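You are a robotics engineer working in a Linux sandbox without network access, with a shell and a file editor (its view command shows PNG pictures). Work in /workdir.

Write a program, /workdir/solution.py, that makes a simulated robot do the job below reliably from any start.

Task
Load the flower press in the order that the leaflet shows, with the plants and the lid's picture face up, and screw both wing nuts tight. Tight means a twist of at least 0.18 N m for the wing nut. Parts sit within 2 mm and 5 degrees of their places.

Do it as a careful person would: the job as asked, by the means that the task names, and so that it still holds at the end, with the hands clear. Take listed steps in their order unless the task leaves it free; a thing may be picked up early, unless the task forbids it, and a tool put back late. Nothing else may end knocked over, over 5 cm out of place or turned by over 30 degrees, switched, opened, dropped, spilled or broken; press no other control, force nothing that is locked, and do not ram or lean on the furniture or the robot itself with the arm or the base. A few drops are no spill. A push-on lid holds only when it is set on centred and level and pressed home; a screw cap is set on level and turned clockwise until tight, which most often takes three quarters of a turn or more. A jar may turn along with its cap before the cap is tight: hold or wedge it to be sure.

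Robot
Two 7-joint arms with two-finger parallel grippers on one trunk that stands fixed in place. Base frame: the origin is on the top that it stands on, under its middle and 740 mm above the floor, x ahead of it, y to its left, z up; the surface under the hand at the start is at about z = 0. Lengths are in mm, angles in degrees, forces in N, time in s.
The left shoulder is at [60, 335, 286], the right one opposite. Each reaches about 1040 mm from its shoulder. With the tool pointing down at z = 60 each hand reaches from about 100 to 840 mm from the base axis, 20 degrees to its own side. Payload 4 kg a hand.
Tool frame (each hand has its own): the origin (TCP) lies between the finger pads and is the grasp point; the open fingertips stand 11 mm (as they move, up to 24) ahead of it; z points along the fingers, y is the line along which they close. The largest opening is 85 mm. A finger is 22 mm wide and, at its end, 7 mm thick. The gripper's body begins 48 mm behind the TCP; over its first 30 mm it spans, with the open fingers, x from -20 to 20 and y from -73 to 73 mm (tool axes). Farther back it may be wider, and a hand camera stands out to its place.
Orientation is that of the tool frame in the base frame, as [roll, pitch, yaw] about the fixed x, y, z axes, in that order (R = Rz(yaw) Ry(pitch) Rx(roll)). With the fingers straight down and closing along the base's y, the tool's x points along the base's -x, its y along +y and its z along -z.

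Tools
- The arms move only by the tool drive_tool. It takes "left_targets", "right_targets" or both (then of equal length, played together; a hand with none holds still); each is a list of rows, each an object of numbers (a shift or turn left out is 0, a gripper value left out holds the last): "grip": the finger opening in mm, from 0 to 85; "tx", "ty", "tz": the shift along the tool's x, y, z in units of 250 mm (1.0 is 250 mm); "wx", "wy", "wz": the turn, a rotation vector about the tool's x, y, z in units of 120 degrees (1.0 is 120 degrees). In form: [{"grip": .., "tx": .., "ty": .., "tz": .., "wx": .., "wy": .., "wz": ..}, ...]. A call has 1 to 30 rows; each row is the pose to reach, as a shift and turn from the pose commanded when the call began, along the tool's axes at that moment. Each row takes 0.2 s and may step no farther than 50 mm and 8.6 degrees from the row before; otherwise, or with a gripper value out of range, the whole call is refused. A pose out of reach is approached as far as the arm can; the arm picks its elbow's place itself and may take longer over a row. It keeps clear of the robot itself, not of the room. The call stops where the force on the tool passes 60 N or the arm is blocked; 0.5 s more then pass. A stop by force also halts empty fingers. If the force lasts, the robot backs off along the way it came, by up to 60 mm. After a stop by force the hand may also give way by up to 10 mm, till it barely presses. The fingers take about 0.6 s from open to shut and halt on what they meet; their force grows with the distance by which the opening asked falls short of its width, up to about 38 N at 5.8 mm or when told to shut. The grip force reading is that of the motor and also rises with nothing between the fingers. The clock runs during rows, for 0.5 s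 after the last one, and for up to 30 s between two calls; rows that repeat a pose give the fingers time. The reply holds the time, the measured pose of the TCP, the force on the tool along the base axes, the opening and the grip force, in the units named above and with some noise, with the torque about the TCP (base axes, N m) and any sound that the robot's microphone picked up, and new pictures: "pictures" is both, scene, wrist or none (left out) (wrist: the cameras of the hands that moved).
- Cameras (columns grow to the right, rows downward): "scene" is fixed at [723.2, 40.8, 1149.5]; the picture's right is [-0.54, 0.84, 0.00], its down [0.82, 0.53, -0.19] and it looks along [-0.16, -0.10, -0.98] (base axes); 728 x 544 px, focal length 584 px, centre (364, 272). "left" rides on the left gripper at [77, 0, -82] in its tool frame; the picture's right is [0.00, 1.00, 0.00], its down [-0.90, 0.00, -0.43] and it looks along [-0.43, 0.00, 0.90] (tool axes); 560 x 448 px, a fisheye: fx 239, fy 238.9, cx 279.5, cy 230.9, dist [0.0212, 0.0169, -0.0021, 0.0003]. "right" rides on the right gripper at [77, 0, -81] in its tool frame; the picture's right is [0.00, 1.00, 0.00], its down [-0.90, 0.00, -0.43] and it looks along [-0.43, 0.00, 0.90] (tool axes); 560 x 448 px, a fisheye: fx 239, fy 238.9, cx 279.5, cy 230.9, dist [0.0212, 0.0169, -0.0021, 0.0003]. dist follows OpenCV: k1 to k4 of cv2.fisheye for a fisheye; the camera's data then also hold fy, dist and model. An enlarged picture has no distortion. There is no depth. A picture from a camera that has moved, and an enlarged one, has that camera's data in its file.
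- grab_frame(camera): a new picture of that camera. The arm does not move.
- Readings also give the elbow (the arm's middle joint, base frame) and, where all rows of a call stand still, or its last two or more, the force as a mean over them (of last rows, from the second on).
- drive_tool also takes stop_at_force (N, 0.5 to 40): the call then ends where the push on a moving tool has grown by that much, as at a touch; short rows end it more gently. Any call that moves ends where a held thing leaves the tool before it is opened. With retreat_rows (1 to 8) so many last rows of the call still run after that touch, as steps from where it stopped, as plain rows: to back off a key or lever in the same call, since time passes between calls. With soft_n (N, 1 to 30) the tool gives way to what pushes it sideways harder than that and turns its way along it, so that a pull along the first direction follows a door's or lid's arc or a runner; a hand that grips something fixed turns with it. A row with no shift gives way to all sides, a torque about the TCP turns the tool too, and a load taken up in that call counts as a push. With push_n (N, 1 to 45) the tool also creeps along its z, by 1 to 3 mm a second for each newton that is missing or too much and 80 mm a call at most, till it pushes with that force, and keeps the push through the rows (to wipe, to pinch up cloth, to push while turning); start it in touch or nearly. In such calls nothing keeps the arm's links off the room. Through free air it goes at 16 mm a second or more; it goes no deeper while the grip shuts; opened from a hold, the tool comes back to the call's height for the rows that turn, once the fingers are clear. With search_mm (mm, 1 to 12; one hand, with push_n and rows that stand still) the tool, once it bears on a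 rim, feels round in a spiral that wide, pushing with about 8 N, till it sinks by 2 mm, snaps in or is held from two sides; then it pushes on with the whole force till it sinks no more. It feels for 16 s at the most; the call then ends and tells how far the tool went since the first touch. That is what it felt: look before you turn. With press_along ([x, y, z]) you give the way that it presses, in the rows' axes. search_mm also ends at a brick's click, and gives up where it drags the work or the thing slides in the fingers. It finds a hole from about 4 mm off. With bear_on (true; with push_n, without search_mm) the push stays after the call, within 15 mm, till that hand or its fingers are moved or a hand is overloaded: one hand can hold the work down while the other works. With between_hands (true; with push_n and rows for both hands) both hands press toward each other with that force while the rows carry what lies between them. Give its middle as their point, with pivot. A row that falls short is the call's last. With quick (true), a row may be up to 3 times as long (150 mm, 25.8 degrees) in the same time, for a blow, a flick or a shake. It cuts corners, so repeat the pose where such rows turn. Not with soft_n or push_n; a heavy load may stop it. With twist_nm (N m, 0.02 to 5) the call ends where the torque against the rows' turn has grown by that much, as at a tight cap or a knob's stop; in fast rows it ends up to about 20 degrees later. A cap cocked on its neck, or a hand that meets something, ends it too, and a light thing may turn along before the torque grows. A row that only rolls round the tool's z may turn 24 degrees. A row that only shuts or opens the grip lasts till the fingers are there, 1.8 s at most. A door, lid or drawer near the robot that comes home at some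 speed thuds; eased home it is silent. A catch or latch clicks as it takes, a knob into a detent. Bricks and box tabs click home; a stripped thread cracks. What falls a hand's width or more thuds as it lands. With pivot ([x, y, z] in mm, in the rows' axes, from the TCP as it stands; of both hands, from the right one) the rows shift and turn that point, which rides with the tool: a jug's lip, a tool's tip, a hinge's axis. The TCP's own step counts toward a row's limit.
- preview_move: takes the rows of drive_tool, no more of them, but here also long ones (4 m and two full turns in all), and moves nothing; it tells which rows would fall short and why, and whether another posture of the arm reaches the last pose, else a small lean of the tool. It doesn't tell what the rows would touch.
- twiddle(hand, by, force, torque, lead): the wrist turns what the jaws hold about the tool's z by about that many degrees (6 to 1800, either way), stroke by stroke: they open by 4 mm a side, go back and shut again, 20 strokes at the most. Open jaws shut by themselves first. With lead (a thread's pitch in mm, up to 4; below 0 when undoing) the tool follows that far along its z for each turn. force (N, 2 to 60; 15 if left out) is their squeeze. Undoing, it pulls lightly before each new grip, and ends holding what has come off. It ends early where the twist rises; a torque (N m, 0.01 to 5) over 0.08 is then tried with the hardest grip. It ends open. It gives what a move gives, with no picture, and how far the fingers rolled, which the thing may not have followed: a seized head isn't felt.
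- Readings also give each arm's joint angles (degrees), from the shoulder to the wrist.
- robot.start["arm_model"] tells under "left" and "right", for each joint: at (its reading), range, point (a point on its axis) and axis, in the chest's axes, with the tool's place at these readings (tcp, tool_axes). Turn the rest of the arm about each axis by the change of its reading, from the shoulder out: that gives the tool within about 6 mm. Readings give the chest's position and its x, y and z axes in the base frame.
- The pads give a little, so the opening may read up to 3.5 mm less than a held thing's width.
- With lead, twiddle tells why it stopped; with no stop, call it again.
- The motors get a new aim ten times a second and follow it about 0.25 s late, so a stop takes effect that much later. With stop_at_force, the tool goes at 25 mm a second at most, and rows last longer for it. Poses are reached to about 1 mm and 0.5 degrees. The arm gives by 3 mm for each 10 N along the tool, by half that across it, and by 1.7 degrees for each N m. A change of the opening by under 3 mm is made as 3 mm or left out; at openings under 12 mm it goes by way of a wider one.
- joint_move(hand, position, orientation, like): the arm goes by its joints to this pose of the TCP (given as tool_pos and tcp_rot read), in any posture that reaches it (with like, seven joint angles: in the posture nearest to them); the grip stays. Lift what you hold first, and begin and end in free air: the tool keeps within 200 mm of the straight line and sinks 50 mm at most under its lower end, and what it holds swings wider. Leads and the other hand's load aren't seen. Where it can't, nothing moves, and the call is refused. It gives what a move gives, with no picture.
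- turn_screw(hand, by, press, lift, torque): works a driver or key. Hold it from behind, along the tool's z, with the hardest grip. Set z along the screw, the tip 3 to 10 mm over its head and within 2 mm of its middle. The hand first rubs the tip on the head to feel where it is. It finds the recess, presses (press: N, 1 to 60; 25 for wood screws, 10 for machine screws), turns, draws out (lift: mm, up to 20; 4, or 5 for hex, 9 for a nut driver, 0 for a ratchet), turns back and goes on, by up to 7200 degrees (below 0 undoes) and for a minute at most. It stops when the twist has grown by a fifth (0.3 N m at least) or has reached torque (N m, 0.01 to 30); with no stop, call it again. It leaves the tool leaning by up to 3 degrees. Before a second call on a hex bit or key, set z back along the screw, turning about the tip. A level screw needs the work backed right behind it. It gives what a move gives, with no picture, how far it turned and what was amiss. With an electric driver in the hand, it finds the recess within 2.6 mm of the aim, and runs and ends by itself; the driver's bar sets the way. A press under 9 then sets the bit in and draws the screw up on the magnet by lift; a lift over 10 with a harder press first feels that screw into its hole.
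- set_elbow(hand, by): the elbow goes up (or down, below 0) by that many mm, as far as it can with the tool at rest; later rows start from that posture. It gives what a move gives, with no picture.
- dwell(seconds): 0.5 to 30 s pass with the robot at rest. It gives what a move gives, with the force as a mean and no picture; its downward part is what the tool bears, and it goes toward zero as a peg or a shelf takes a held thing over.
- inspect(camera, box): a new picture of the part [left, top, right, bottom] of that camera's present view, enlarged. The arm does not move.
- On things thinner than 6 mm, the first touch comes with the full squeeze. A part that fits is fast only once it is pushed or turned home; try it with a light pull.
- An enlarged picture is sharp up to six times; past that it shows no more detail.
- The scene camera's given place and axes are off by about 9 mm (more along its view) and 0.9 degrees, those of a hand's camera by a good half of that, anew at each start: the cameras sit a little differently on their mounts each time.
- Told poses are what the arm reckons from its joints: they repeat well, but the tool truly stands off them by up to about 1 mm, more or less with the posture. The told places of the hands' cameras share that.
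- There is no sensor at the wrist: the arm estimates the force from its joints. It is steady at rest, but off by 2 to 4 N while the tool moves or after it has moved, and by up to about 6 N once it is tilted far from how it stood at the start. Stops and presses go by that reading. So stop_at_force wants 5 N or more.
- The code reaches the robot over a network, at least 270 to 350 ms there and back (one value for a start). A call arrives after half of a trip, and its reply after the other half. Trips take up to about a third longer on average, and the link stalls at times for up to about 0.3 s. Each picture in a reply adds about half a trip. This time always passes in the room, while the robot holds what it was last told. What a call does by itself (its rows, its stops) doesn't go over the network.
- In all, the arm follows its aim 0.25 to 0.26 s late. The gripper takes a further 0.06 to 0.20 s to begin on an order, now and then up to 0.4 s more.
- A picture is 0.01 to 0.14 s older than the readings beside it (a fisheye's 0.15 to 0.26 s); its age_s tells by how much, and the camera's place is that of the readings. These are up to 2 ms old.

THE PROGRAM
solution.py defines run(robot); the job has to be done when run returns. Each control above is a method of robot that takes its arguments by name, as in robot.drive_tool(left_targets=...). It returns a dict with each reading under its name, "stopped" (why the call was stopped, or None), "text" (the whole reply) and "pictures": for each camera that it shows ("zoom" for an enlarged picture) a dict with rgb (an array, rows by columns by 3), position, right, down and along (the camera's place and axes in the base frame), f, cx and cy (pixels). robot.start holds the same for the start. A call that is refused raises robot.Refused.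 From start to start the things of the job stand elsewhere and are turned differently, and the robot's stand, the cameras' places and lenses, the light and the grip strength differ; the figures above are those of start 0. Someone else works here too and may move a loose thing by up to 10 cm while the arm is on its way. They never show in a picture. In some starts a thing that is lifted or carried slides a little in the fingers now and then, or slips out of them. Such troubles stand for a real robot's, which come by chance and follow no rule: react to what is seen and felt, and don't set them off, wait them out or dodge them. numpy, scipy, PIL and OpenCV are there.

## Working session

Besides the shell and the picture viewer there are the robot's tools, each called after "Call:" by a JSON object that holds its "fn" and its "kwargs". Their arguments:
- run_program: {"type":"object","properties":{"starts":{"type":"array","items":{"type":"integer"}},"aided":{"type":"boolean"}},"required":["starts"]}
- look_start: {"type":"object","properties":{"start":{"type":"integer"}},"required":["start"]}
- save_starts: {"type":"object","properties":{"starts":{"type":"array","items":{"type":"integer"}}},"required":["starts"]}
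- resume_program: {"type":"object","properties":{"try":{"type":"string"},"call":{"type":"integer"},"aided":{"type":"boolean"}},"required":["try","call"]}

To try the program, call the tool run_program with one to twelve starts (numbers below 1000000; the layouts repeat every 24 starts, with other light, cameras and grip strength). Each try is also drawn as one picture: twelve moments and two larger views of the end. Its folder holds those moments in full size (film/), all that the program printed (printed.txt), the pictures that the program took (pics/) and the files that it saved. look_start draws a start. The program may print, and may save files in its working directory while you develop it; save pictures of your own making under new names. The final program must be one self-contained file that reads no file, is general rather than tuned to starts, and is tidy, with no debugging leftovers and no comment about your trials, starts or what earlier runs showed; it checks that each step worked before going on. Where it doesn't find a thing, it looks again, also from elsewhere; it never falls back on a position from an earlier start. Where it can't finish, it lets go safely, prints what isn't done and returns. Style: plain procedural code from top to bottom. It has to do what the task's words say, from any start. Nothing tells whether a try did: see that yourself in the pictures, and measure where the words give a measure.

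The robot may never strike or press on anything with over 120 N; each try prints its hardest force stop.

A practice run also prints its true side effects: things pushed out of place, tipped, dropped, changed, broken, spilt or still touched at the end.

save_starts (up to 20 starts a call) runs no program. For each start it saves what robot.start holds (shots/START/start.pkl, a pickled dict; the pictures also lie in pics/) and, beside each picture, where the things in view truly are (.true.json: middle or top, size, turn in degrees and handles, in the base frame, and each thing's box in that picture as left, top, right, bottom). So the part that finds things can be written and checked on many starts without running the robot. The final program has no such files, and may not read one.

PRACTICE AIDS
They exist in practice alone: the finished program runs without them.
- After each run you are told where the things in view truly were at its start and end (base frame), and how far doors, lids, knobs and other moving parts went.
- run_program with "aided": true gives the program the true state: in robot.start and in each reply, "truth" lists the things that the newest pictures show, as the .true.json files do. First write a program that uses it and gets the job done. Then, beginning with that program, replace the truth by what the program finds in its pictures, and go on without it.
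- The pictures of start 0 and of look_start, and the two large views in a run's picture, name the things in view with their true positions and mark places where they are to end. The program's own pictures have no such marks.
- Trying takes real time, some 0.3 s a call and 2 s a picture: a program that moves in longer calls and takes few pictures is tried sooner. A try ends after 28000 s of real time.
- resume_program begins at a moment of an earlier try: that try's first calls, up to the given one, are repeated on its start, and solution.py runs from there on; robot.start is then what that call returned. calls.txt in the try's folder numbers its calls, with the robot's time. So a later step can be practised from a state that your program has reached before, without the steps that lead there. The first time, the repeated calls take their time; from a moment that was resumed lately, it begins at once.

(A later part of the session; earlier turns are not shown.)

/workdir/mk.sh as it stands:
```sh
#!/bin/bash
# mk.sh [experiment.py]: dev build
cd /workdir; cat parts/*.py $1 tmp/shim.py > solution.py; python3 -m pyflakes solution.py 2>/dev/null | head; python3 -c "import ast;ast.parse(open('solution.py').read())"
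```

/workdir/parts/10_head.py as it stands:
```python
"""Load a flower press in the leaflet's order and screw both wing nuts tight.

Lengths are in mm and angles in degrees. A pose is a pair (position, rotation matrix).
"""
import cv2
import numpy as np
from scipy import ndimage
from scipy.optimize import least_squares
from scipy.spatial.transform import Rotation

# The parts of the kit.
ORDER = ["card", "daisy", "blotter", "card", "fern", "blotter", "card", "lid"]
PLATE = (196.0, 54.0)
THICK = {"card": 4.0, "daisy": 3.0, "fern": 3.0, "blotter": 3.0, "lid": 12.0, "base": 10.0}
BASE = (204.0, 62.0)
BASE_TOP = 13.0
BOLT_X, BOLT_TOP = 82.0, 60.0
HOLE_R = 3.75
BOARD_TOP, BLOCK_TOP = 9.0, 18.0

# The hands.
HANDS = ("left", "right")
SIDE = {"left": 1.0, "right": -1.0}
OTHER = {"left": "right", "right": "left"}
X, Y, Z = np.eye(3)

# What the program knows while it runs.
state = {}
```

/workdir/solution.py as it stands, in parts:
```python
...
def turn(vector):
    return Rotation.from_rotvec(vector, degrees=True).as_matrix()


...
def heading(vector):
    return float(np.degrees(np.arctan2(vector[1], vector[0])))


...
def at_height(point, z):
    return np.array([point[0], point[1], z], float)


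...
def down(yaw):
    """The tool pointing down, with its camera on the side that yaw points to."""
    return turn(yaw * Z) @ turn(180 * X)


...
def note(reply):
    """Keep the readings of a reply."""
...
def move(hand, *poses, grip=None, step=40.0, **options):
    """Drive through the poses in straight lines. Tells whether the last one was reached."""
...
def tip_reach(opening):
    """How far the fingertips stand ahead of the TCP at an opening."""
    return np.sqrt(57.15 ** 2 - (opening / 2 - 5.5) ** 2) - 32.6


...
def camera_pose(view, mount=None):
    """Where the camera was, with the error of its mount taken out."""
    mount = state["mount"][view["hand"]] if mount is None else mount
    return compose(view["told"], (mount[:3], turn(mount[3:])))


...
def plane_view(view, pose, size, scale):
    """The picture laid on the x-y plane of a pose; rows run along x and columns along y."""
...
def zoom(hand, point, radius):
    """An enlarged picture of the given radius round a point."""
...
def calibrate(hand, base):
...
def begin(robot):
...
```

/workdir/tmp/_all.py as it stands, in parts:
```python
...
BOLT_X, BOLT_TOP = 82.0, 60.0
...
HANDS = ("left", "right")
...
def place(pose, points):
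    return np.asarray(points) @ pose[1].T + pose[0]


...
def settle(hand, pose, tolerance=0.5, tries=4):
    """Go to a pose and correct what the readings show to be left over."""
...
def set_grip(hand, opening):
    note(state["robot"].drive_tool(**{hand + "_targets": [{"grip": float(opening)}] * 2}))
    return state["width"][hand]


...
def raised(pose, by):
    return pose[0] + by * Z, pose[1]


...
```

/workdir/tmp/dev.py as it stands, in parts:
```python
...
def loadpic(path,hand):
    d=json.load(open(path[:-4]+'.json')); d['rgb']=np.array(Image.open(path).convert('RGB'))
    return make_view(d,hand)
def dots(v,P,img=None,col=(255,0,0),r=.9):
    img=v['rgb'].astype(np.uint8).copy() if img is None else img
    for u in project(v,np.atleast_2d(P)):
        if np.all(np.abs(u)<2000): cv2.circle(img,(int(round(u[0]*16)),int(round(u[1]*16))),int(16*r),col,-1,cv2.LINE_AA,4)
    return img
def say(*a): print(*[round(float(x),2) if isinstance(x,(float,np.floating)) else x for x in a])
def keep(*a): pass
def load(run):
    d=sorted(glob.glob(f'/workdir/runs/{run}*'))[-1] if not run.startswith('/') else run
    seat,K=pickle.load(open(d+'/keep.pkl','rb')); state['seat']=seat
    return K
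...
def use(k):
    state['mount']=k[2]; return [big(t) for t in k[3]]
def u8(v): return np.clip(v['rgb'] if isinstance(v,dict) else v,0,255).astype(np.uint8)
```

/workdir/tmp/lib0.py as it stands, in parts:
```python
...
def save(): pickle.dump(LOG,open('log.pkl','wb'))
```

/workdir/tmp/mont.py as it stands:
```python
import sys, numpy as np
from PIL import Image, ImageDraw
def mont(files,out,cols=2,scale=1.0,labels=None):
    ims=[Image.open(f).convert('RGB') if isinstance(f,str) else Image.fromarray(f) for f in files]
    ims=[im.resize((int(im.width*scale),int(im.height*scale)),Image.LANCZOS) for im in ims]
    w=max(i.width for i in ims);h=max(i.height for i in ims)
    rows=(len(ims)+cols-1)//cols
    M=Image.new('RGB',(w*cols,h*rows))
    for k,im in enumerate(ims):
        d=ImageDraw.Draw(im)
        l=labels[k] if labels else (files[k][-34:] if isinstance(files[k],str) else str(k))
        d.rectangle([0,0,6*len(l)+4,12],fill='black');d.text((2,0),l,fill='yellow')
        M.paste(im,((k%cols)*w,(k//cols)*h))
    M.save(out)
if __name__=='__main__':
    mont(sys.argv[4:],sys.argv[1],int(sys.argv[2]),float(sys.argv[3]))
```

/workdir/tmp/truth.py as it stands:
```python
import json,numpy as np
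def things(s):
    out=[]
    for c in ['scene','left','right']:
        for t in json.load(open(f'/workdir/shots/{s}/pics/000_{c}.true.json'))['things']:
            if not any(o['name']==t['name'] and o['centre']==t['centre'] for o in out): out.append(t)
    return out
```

View /workdir/tmp/m.png

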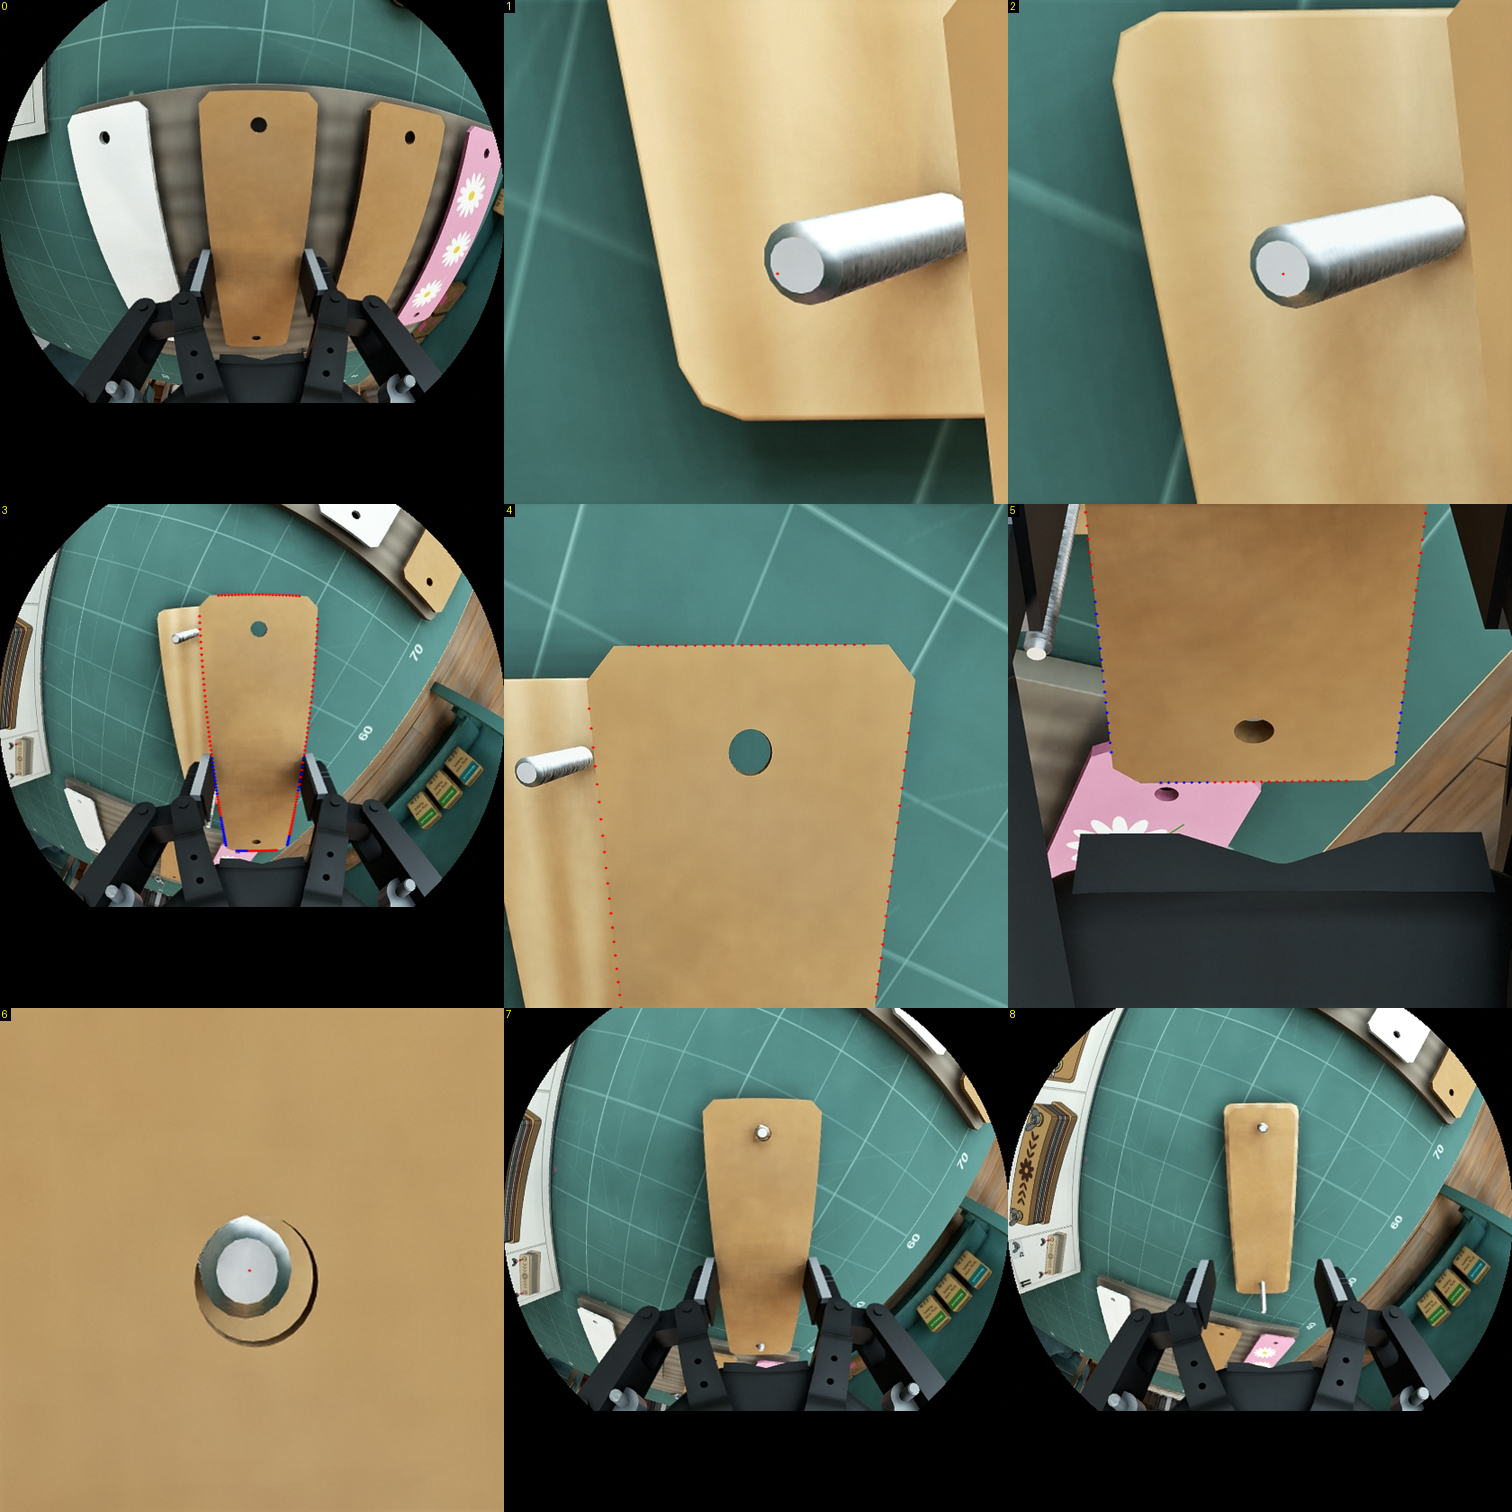

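```bash
cd /workdir; sed -i 's/^BASE_TOP = 13.0/BASE_TOP = 14.0/' parts/10_head.py
cat > tmp/t3.py <<'E'
from dev import *
state['mount']['right']=np.array([-2.99,-8.89-.43,-7.01+.9,.08,-.09,.5])
state['mount']['right'][:3]=np.array([-2.99,-8.89,-7.01])+np.array([0,.43,-.9])
v=loadpic('runs/004_start0/pics/007_zoom.png','right')
rgb,seen,P=plane_view(v,(np.array([488,-479,17.]),turn((7+90)*Z)),(30,44),20)
im=u8(rgb).copy()
for k in range(0,im.shape[0],40): cv2.line(im,(0,k),(im.shape[1],k),(255,0,0) if k%200==100 or k%200==0 else (90,90,255),1)
for k in range(0,im.shape[1],40): cv2.line(im,(k,0),(k,im.shape[0]),(255,0,0) if k%200==40 else (90,90,255),1)
Image.fromarray(cv2.addWeighted(im,.35,u8(rgb),.65,0)).save('tmp/m.png'); print(camera_pose(v)[0])
E
python3 tmp/t3.py
cat > tmp/e3.py <<'E'
def true(name):
    T=state['robot'].start['truth']; T=T['things'] if isinstance(T,dict) else T
    return [t for t in T if t['name']==name]
def run(robot):
    begin(robot)
    b=true('flower press base')[0]
    base=(at_height(b['centre'],14),turn(b['yaw']*Z))
    h='right'
    move('left',(np.array([450,380,200.]),down(180)))
    base=calibrate(h,base)
    say(list(base[0]),heading(base[1][:,0]),list(state['mount'][h]))
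    t=[t for t in true('wing nut') if t['centre'][1]<0][0]
    c=np.array(t['centre'])
    move(h,(at_height(c,130),down(90)))
    for yaw,off,tilt in ((90,77,0),(90,0,0),(180,0,0),(90,0,-25),(180,0,-25)):
        R=down(yaw)@turn(tilt*Y)
        move(h,(at_height(c,60)-off*R[:,0],R)); note(robot.dwell(seconds=.5))
        keep('nut',zoom(h,c,24),c)
    move(h,(at_height(c,100),down(90)))
    t=[t for t in true('brass washer') if t['centre'][1]<0][0]
    c=np.array(t['centre'])
    move(h,(at_height(c,60),down(90))); note(robot.dwell(seconds=.5))
    keep('nut',zoom(h,c,24),c)
    move(h,(at_height(c,100),down(90)))
E
./mk.sh tmp/e3.py
```

```text
[ 431.56 -474.    165.38]
```

View /workdir/tmp/m.png

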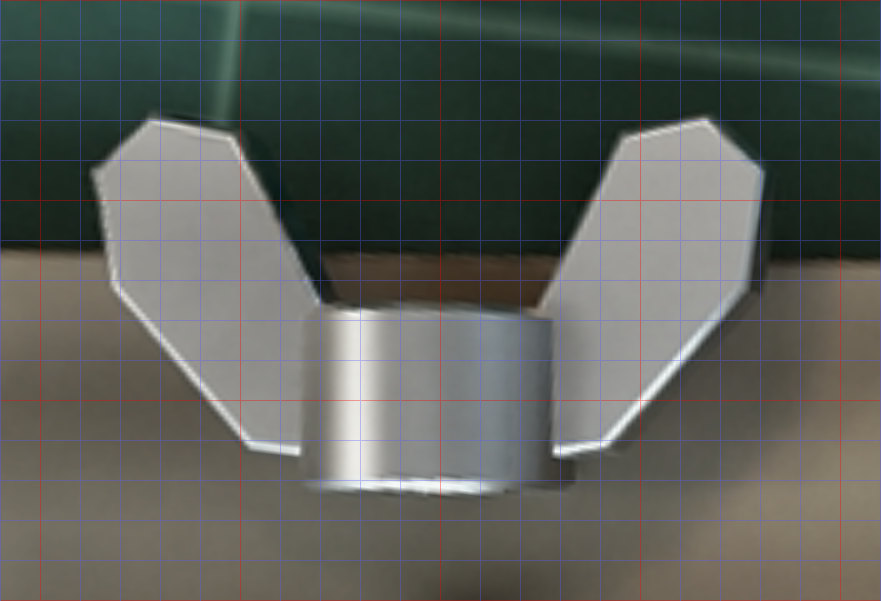

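Call:
{"fn": "run_program", "kwargs": {"starts": [7], "aided": true}}

```text
start 7: the program ran to its end; ended at 63 s after 40 calls; force stops 0; side effects: none; picture: runs/010_start7/film.png
truly, at the start (base frame, mm): flower press base middle [442.0, 71.0, 30.0], turned 108.0 degrees; corrugated card middle [422.0, -234.0, 20.0], turned 88.0 degrees; daisy sheet middle [586.0, -240.0, 20.0], turned 88.0 degrees; blotter middle [340.0, -232.0, 20.0], turned 88.0 degrees; corrugated card middle [578.0, 313.0, 20.0], turned 90.0 degrees; fern sheet middle [414.0, 313.0, 20.0], turned 90.0 degrees; blotter middle [496.0, 313.0, 20.0], turned 90.0 degrees; corrugated card middle [504.0, -237.0, 20.0], turned 88.0 degrees; press lid middle [253.0, 366.0, 17.0], turned -19.0 degrees; brass washer middle [544.0, -372.0, 20.0], turned 88.0 degrees; brass washer middle [540.0, 446.0, 20.0], turned 90.0 degrees; wing nut middle [469.0, -369.0, 19.0], turned 178.0 degrees; wing nut middle [387.0, 458.0, 15.0], turned -147.0 degrees; fern sheet board middle [455.0, 340.0, 11.0], turned 90.0 degrees; flower press leaflet middle [170.0, 32.0, 133.0], turned 90.0 degrees; daisy sheet board middle [462.0, -263.0, 11.0], turned 88.0 degrees
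truly, at the end (base frame, mm): flower press base middle [442.0, 71.0, 30.0], turned 108.0 degrees; corrugated card middle [422.0, -234.0, 20.0], turned 88.0 degrees; daisy sheet middle [586.0, -240.0, 20.0], turned 88.0 degrees; blotter middle [340.0, -232.0, 20.0], turned 88.0 degrees; corrugated card middle [578.0, 313.0, 20.0], turned 90.0 degrees; fern sheet middle [414.0, 313.0, 20.0], turned 90.0 degrees; blotter middle [496.0, 313.0, 20.0], turned 90.0 degrees; corrugated card middle [504.0, -237.0, 20.0], turned 88.0 degrees; press lid middle [253.0, 366.0, 17.0], turned -19.0 degrees; brass washer middle [544.0, -372.0, 20.0], turned 88.0 degrees; brass washer middle [540.0, 446.0, 20.0], turned 90.0 degrees; wing nut middle [469.0, -369.0, 19.0], turned 178.0 degrees; wing nut middle [387.0, 458.0, 15.0], turned -147.0 degrees; daisy sheet board middle [462.0, -263.0, 11.0], turned 88.0 degrees; fern sheet board middle [455.0, 340.0, 11.0], turned 90.0 degrees
```

```bash
cd /workdir; cat runs/010*/log.txt | grep -E '^\[|stop' | cut -c1-390 | sed 's/np.float64//g'; tail -1 runs/010*/calls.txt; cat > tmp/t2.py <<'E'
from dev import *
K=load('010'); ims=[]
for k in K:
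    a=use(k); ims.append(dots(a[0],a[1]))
mont(ims,'tmp/m2.png',3,.9)
E
python3 tmp/t2.py
```

```text
[19 29s] cal right 5 [-4.8  -1.82  3.06  0.3  -0.05 -0.05] [442.79  70.76  14.  ] 108.11 0.42
[19 29s] [(442.79442448950516), (70.76348429429379), (14.0)] 108.11 [(-4.803100449261198), (-1.8202924855018134), (3.0562754985193252), (0.29835127696580854), (-0.04670154651884058), (-0.05365661710721143)]
40 63.3 s drive_tool
```

View /workdir/tmp/m2.png

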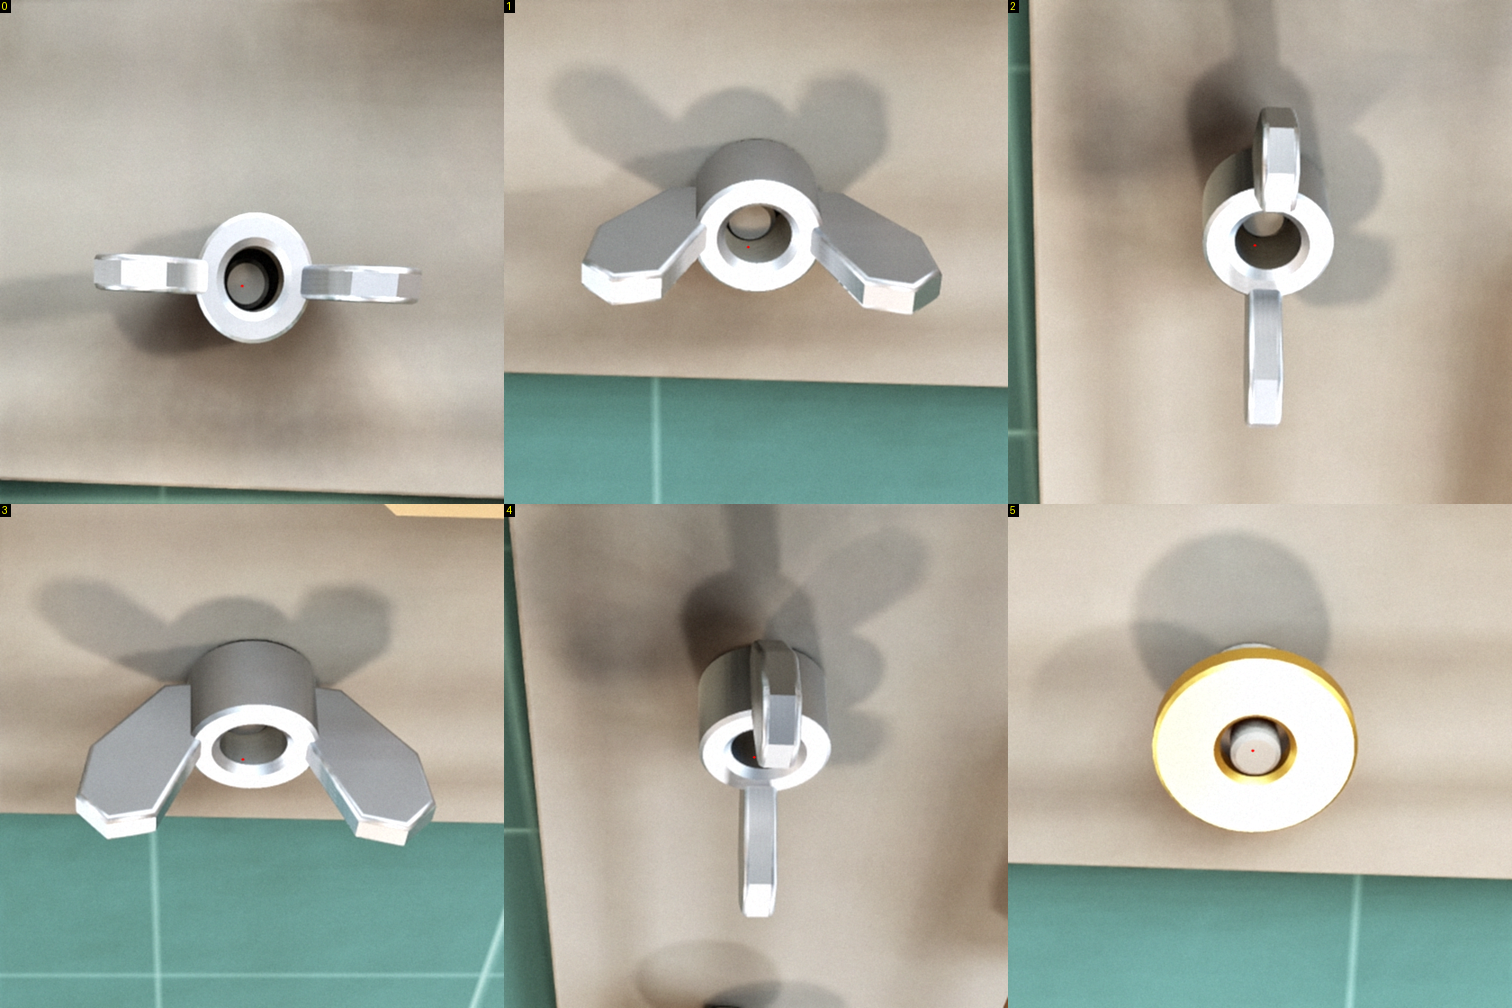

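```bash
cd /workdir
cat > tmp/resume.py <<'E'
def rebegin(robot, mounts):
    class R: pass
    r=R(); r.start=dict(robot.dwell(seconds=.5)); r.start['pictures']={h:robot.grab_frame(camera=h)['pictures'][h] for h in HANDS}
    begin(r); state['robot']=robot
    for h,m in mounts.items(): state['mount'][h]=np.array(m,float)
E
cat tmp/resume.py > tmp/e4.py; cat >> tmp/e4.py <<'E'
def run(robot):
    h='right'
    rebegin(robot,{h:[-4.8,-1.82,3.06,.3,-.05,-.05]})
    base=(np.array([442.79,70.76,14]),turn(108.11*Z))
    c=np.array([469.8,-368.8,9])
    R=down(178)
    g=(c+(2+tip_reach(13))*Z,R)
    move(h,raised(g,50),grip=30); settle(h,raised(g,20)); move(h,g,g,step=8)
    set_grip(h,0)
    move(h,raised(g,60),step=10)
    keep('held',zoom(h,place(state['pose'][h],[0,0,20]),24))
    B=place(base,[-BOLT_X,0,46])
    g=(B+(2+tip_reach(13))*Z,R)
    move(h,raised(g,15)); settle(h,raised(g,2),.4)
    keep('held',zoom(h,place(state['pose'][h],[0,0,20]),24))
    a=state['aim'][h]
    move(h,raised(a,-10),step=1,stop_at_force=5)
    note(robot.dwell(seconds=.5))
    keep('held',zoom(h,place(state['pose'][h],[0,0,20]),24))
    for k in range(6):
        r=note(robot.drive_tool(right_targets=[{'wz':15*i/120} for i in range(1,4)],push_n=5))
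    keep('held',zoom(h,place(state['pose'][h],[0,0,20]),24))
    r=note(robot.drive_tool(right_targets=[{'tz':-i/250} for i in range(1,5)],stop_at_force=8))
    keep('held',zoom(h,place(state['pose'][h],[0,0,20]),24))
E
./mk.sh tmp/e4.py
```

```text
(no output)
```

Call:
{"fn": "resume_program", "kwargs": {"try": "010_start7", "call": 40}}

```text
start 7: the program ran to its end; ended at 107 s after 29 calls; force stops 0; side effects: press nut0 is still touched; picture: runs/011_start7/film.png
truly, at the start (base frame, mm): flower press base middle [442.0, 71.0, 30.0], turned 108.0 degrees; corrugated card middle [422.0, -234.0, 20.0], turned 88.0 degrees; daisy sheet middle [586.0, -240.0, 20.0], turned 88.0 degrees; blotter middle [340.0, -232.0, 20.0], turned 88.0 degrees; corrugated card middle [578.0, 313.0, 20.0], turned 90.0 degrees; fern sheet middle [414.0, 313.0, 20.0], turned 90.0 degrees; blotter middle [496.0, 313.0, 20.0], turned 90.0 degrees; corrugated card middle [504.0, -237.0, 20.0], turned 88.0 degrees; press lid middle [253.0, 366.0, 17.0], turned -19.0 degrees; brass washer middle [544.0, -372.0, 20.0], turned 88.0 degrees; brass washer middle [540.0, 446.0, 20.0], turned 90.0 degrees; wing nut middle [469.0, -369.0, 19.0], turned 178.0 degrees; wing nut middle [387.0, 458.0, 15.0], turned -147.0 degrees; fern sheet board middle [455.0, 340.0, 11.0], turned 90.0 degrees; flower press leaflet middle [170.0, 32.0, 133.0], turned 90.0 degrees; daisy sheet board middle [462.0, -263.0, 11.0], turned 88.0 degrees
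truly, at the end (base frame, mm): flower press base middle [451.0, 72.0, 30.0], turned 102.0 degrees; corrugated card middle [422.0, -234.0, 20.0], turned 88.0 degrees; daisy sheet middle [586.0, -240.0, 20.0], turned 88.0 degrees; blotter middle [340.0, -232.0, 20.0], turned 88.0 degrees; corrugated card middle [578.0, 313.0, 20.0], turned 90.0 degrees; fern sheet middle [414.0, 313.0, 20.0], turned 90.0 degrees; blotter middle [496.0, 313.0, 20.0], turned 90.0 degrees; corrugated card middle [504.0, -237.0, 20.0], turned 88.0 degrees; press lid middle [253.0, 366.0, 17.0], turned -19.0 degrees; brass washer middle [544.0, -372.0, 20.0], turned 88.0 degrees; brass washer middle [540.0, 446.0, 20.0], turned 90.0 degrees; wing nut middle [468.0, -8.0, 67.0], turned -89.0 degrees; wing nut middle [387.0, 458.0, 15.0], turned -147.0 degrees; fern sheet board middle [455.0, 340.0, 11.0], turned 90.0 degrees; daisy sheet board middle [462.0, -263.0, 11.0], turned 88.0 degrees; flower press leaflet middle [170.0, 32.0, 133.0], turned 90.0 degrees
```

```bash
cd /workdir; cat > tmp/show.py <<'E'
from dev import *
K=load(sys.argv[1]); ims=[];lab=[]
sel=sys.argv[4].split(',') if len(sys.argv)>4 else None
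for i,k in enumerate(K):
    if sel and k[0] not in sel and str(i) not in sel: continue
    for a in use(k):
        for v in (a if isinstance(a,list) else [a]):
            if isinstance(v,dict) and 'rgb' in v: ims.append(u8(v)); lab.append(f'{i} {k[0]} #{k[1]}')
mont(ims,'tmp/m.png',int(sys.argv[2]),float(sys.argv[3]),lab)
E
cat > lg.sh <<'E'
#!/bin/bash
cat $(ls -d /workdir/runs/$1* | tail -1)/log.txt | sed 's/, /,/g; s/^   //; s/ drive//; s/stopped in row \([0-9]*\) ([a-z]* hand)/STOP\1/; s/the force on the tool changed by as much as was asked; the commanded pose.*/force/' | grep -v '^TEXT STOP' | cut -c1-${2:-220}
E
chmod +x lg.sh; ./lg.sh 011; python3 tmp/show.py 011 5 .6
```

```text
#1 dwell l [450.1,379.2,200.1] [-180.0,0.0,180.0] F[-1.3,-0.1,-0.5] M[0.1,-0.34,0.02] w85.1/0.0 {'seconds': 0.5} 
#1 dwell r [543.6,-372.3,99.9] [-180.0,0.1,90.2] F[-1.4,-0.5,-0.8] M[-0.11,-0.06,0.03] w85.1/0.0 {'seconds': 0.5} 
#4 r [469.9,-368.2,86.0] [179.9,0.3,178.2] F[0.4,-1.3,0.0] M[0.25,0.1,0.07] w30.4/0.0  
#5 r [470.1,-368.2,55.7] [179.8,-0.1,177.9] F[0.2,0.2,-1.1] M[-0.12,0.07,0.01] w30.4/0.0  
#6 r [470.0,-368.4,55.6] [179.8,0.0,177.9] F[0.3,0.0,-1.2] M[-0.1,0.09,0.01] w30.4/0.0  
#7 r [470.4,-368.3,35.5] [179.8,-0.1,177.9] F[-0.8,-0.7,0.7] M[-0.03,0.0,0.13] w30.4/0.0  
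#8 r [470.4,-368.4,35.6] [179.8,-0.1,177.9] F[-0.8,-1.0,1.2] M[0.0,0.0,0.14] w12.8/35.9  
#9 r [470.2,-368.4,96.1] [179.8,0.0,177.9] F[-1.9,-0.3,0.3] M[-0.19,-0.16,-0.02] w12.8/35.7  
#11 r [469.9,-7.5,102.8] [179.8,0.0,177.9] F[-0.5,-1.3,1.1] M[0.05,-0.12,-0.08] w12.8/36.2  
#12 r [469.8,-6.8,89.7] [179.9,0.0,177.9] F[-2.3,-0.5,-1.0] M[-0.08,-0.28,0.02] w12.8/35.8  
#13 r [468.9,-7.1,88.3] [179.9,-0.1,177.9] F[-1.0,0.0,-0.5] M[-0.14,-0.06,0.03] w12.8/36.2  
#14 r [469.0,-7.1,88.4] [179.9,-0.1,177.9] F[-0.9,-0.2,-0.8] M[-0.11,-0.05,0.03] w12.8/35.9  
#15 r [467.7,-7.2,89.2] [179.9,-0.1,177.9] F[-0.1,-0.7,-1.7] M[-0.01,0.09,-0.05] w12.8/35.7  
#16 r [468.9,-7.1,88.1] [-179.6,0.1,177.9] F[0.7,-1.6,-1.4] M[0.11,0.22,-0.1] w12.8/36.3  
#18 r [468.4,-7.3,85.0] [-179.8,0.1,177.9] F[0.0,-1.3,-0.2] M[0.01,0.11,-0.12] w12.8/35.3 {'stop_at_force': 5} STOP7: force
#19 dwell l [450.0,379.2,200.1] [-180.0,0.0,180.0] F[-1.3,-0.2,-0.5] M[0.1,-0.33,0.01] w85.1/0.0 {'seconds': 0.5} 
#19 dwell r [468.4,-7.3,85.1] [-179.8,0.1,177.9] F[0.0,-1.4,-0.5] M[0.02,0.14,-0.12] w12.8/36.3 {'seconds': 0.5} 
#21 r [468.2,-8.3,85.0] [-179.5,0.4,132.9] F[-1.5,-3.7,7.9] M[-0.16,0.18,0.03] w12.8/36.1 {'push_n': 5} 
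#22 r [467.8,-8.5,85.0] [-179.9,0.5,87.9] F[-4.3,-6.1,5.1] M[0.16,-0.07,-0.03] w12.8/36.0 {'push_n': 5} 
#23 r [467.4,-7.8,85.1] [179.8,0.0,43.0] F[-3.2,-2.2,3.3] M[-0.09,0.09,-0.04] w12.8/35.4 {'push_n': 5} 
#24 r [467.8,-6.5,85.1] [179.6,0.0,-1.8] F[-5.7,0.1,6.1] M[-0.33,-0.08,-0.11] w12.8/35.9 {'push_n': 5} 
#25 r [467.1,-5.1,84.1] [-179.8,-0.1,-46.7] F[-4.0,1.2,4.6] M[-0.32,-0.08,0.14] w12.8/35.8 {'push_n': 5} 
#26 r [469.1,-5.6,83.6] [-179.6,0.2,-92.0] F[-1.6,0.8,4.1] M[0.03,-0.1,-0.16] w12.8/36.6 {'push_n': 5} 
#28 r [468.0,-6.7,83.8] [-179.7,0.1,-92.0] F[-1.8,1.0,0.0] M[0.0,-0.24,-0.19] w12.8/35.8 {'stop_at_force': 8} 
```

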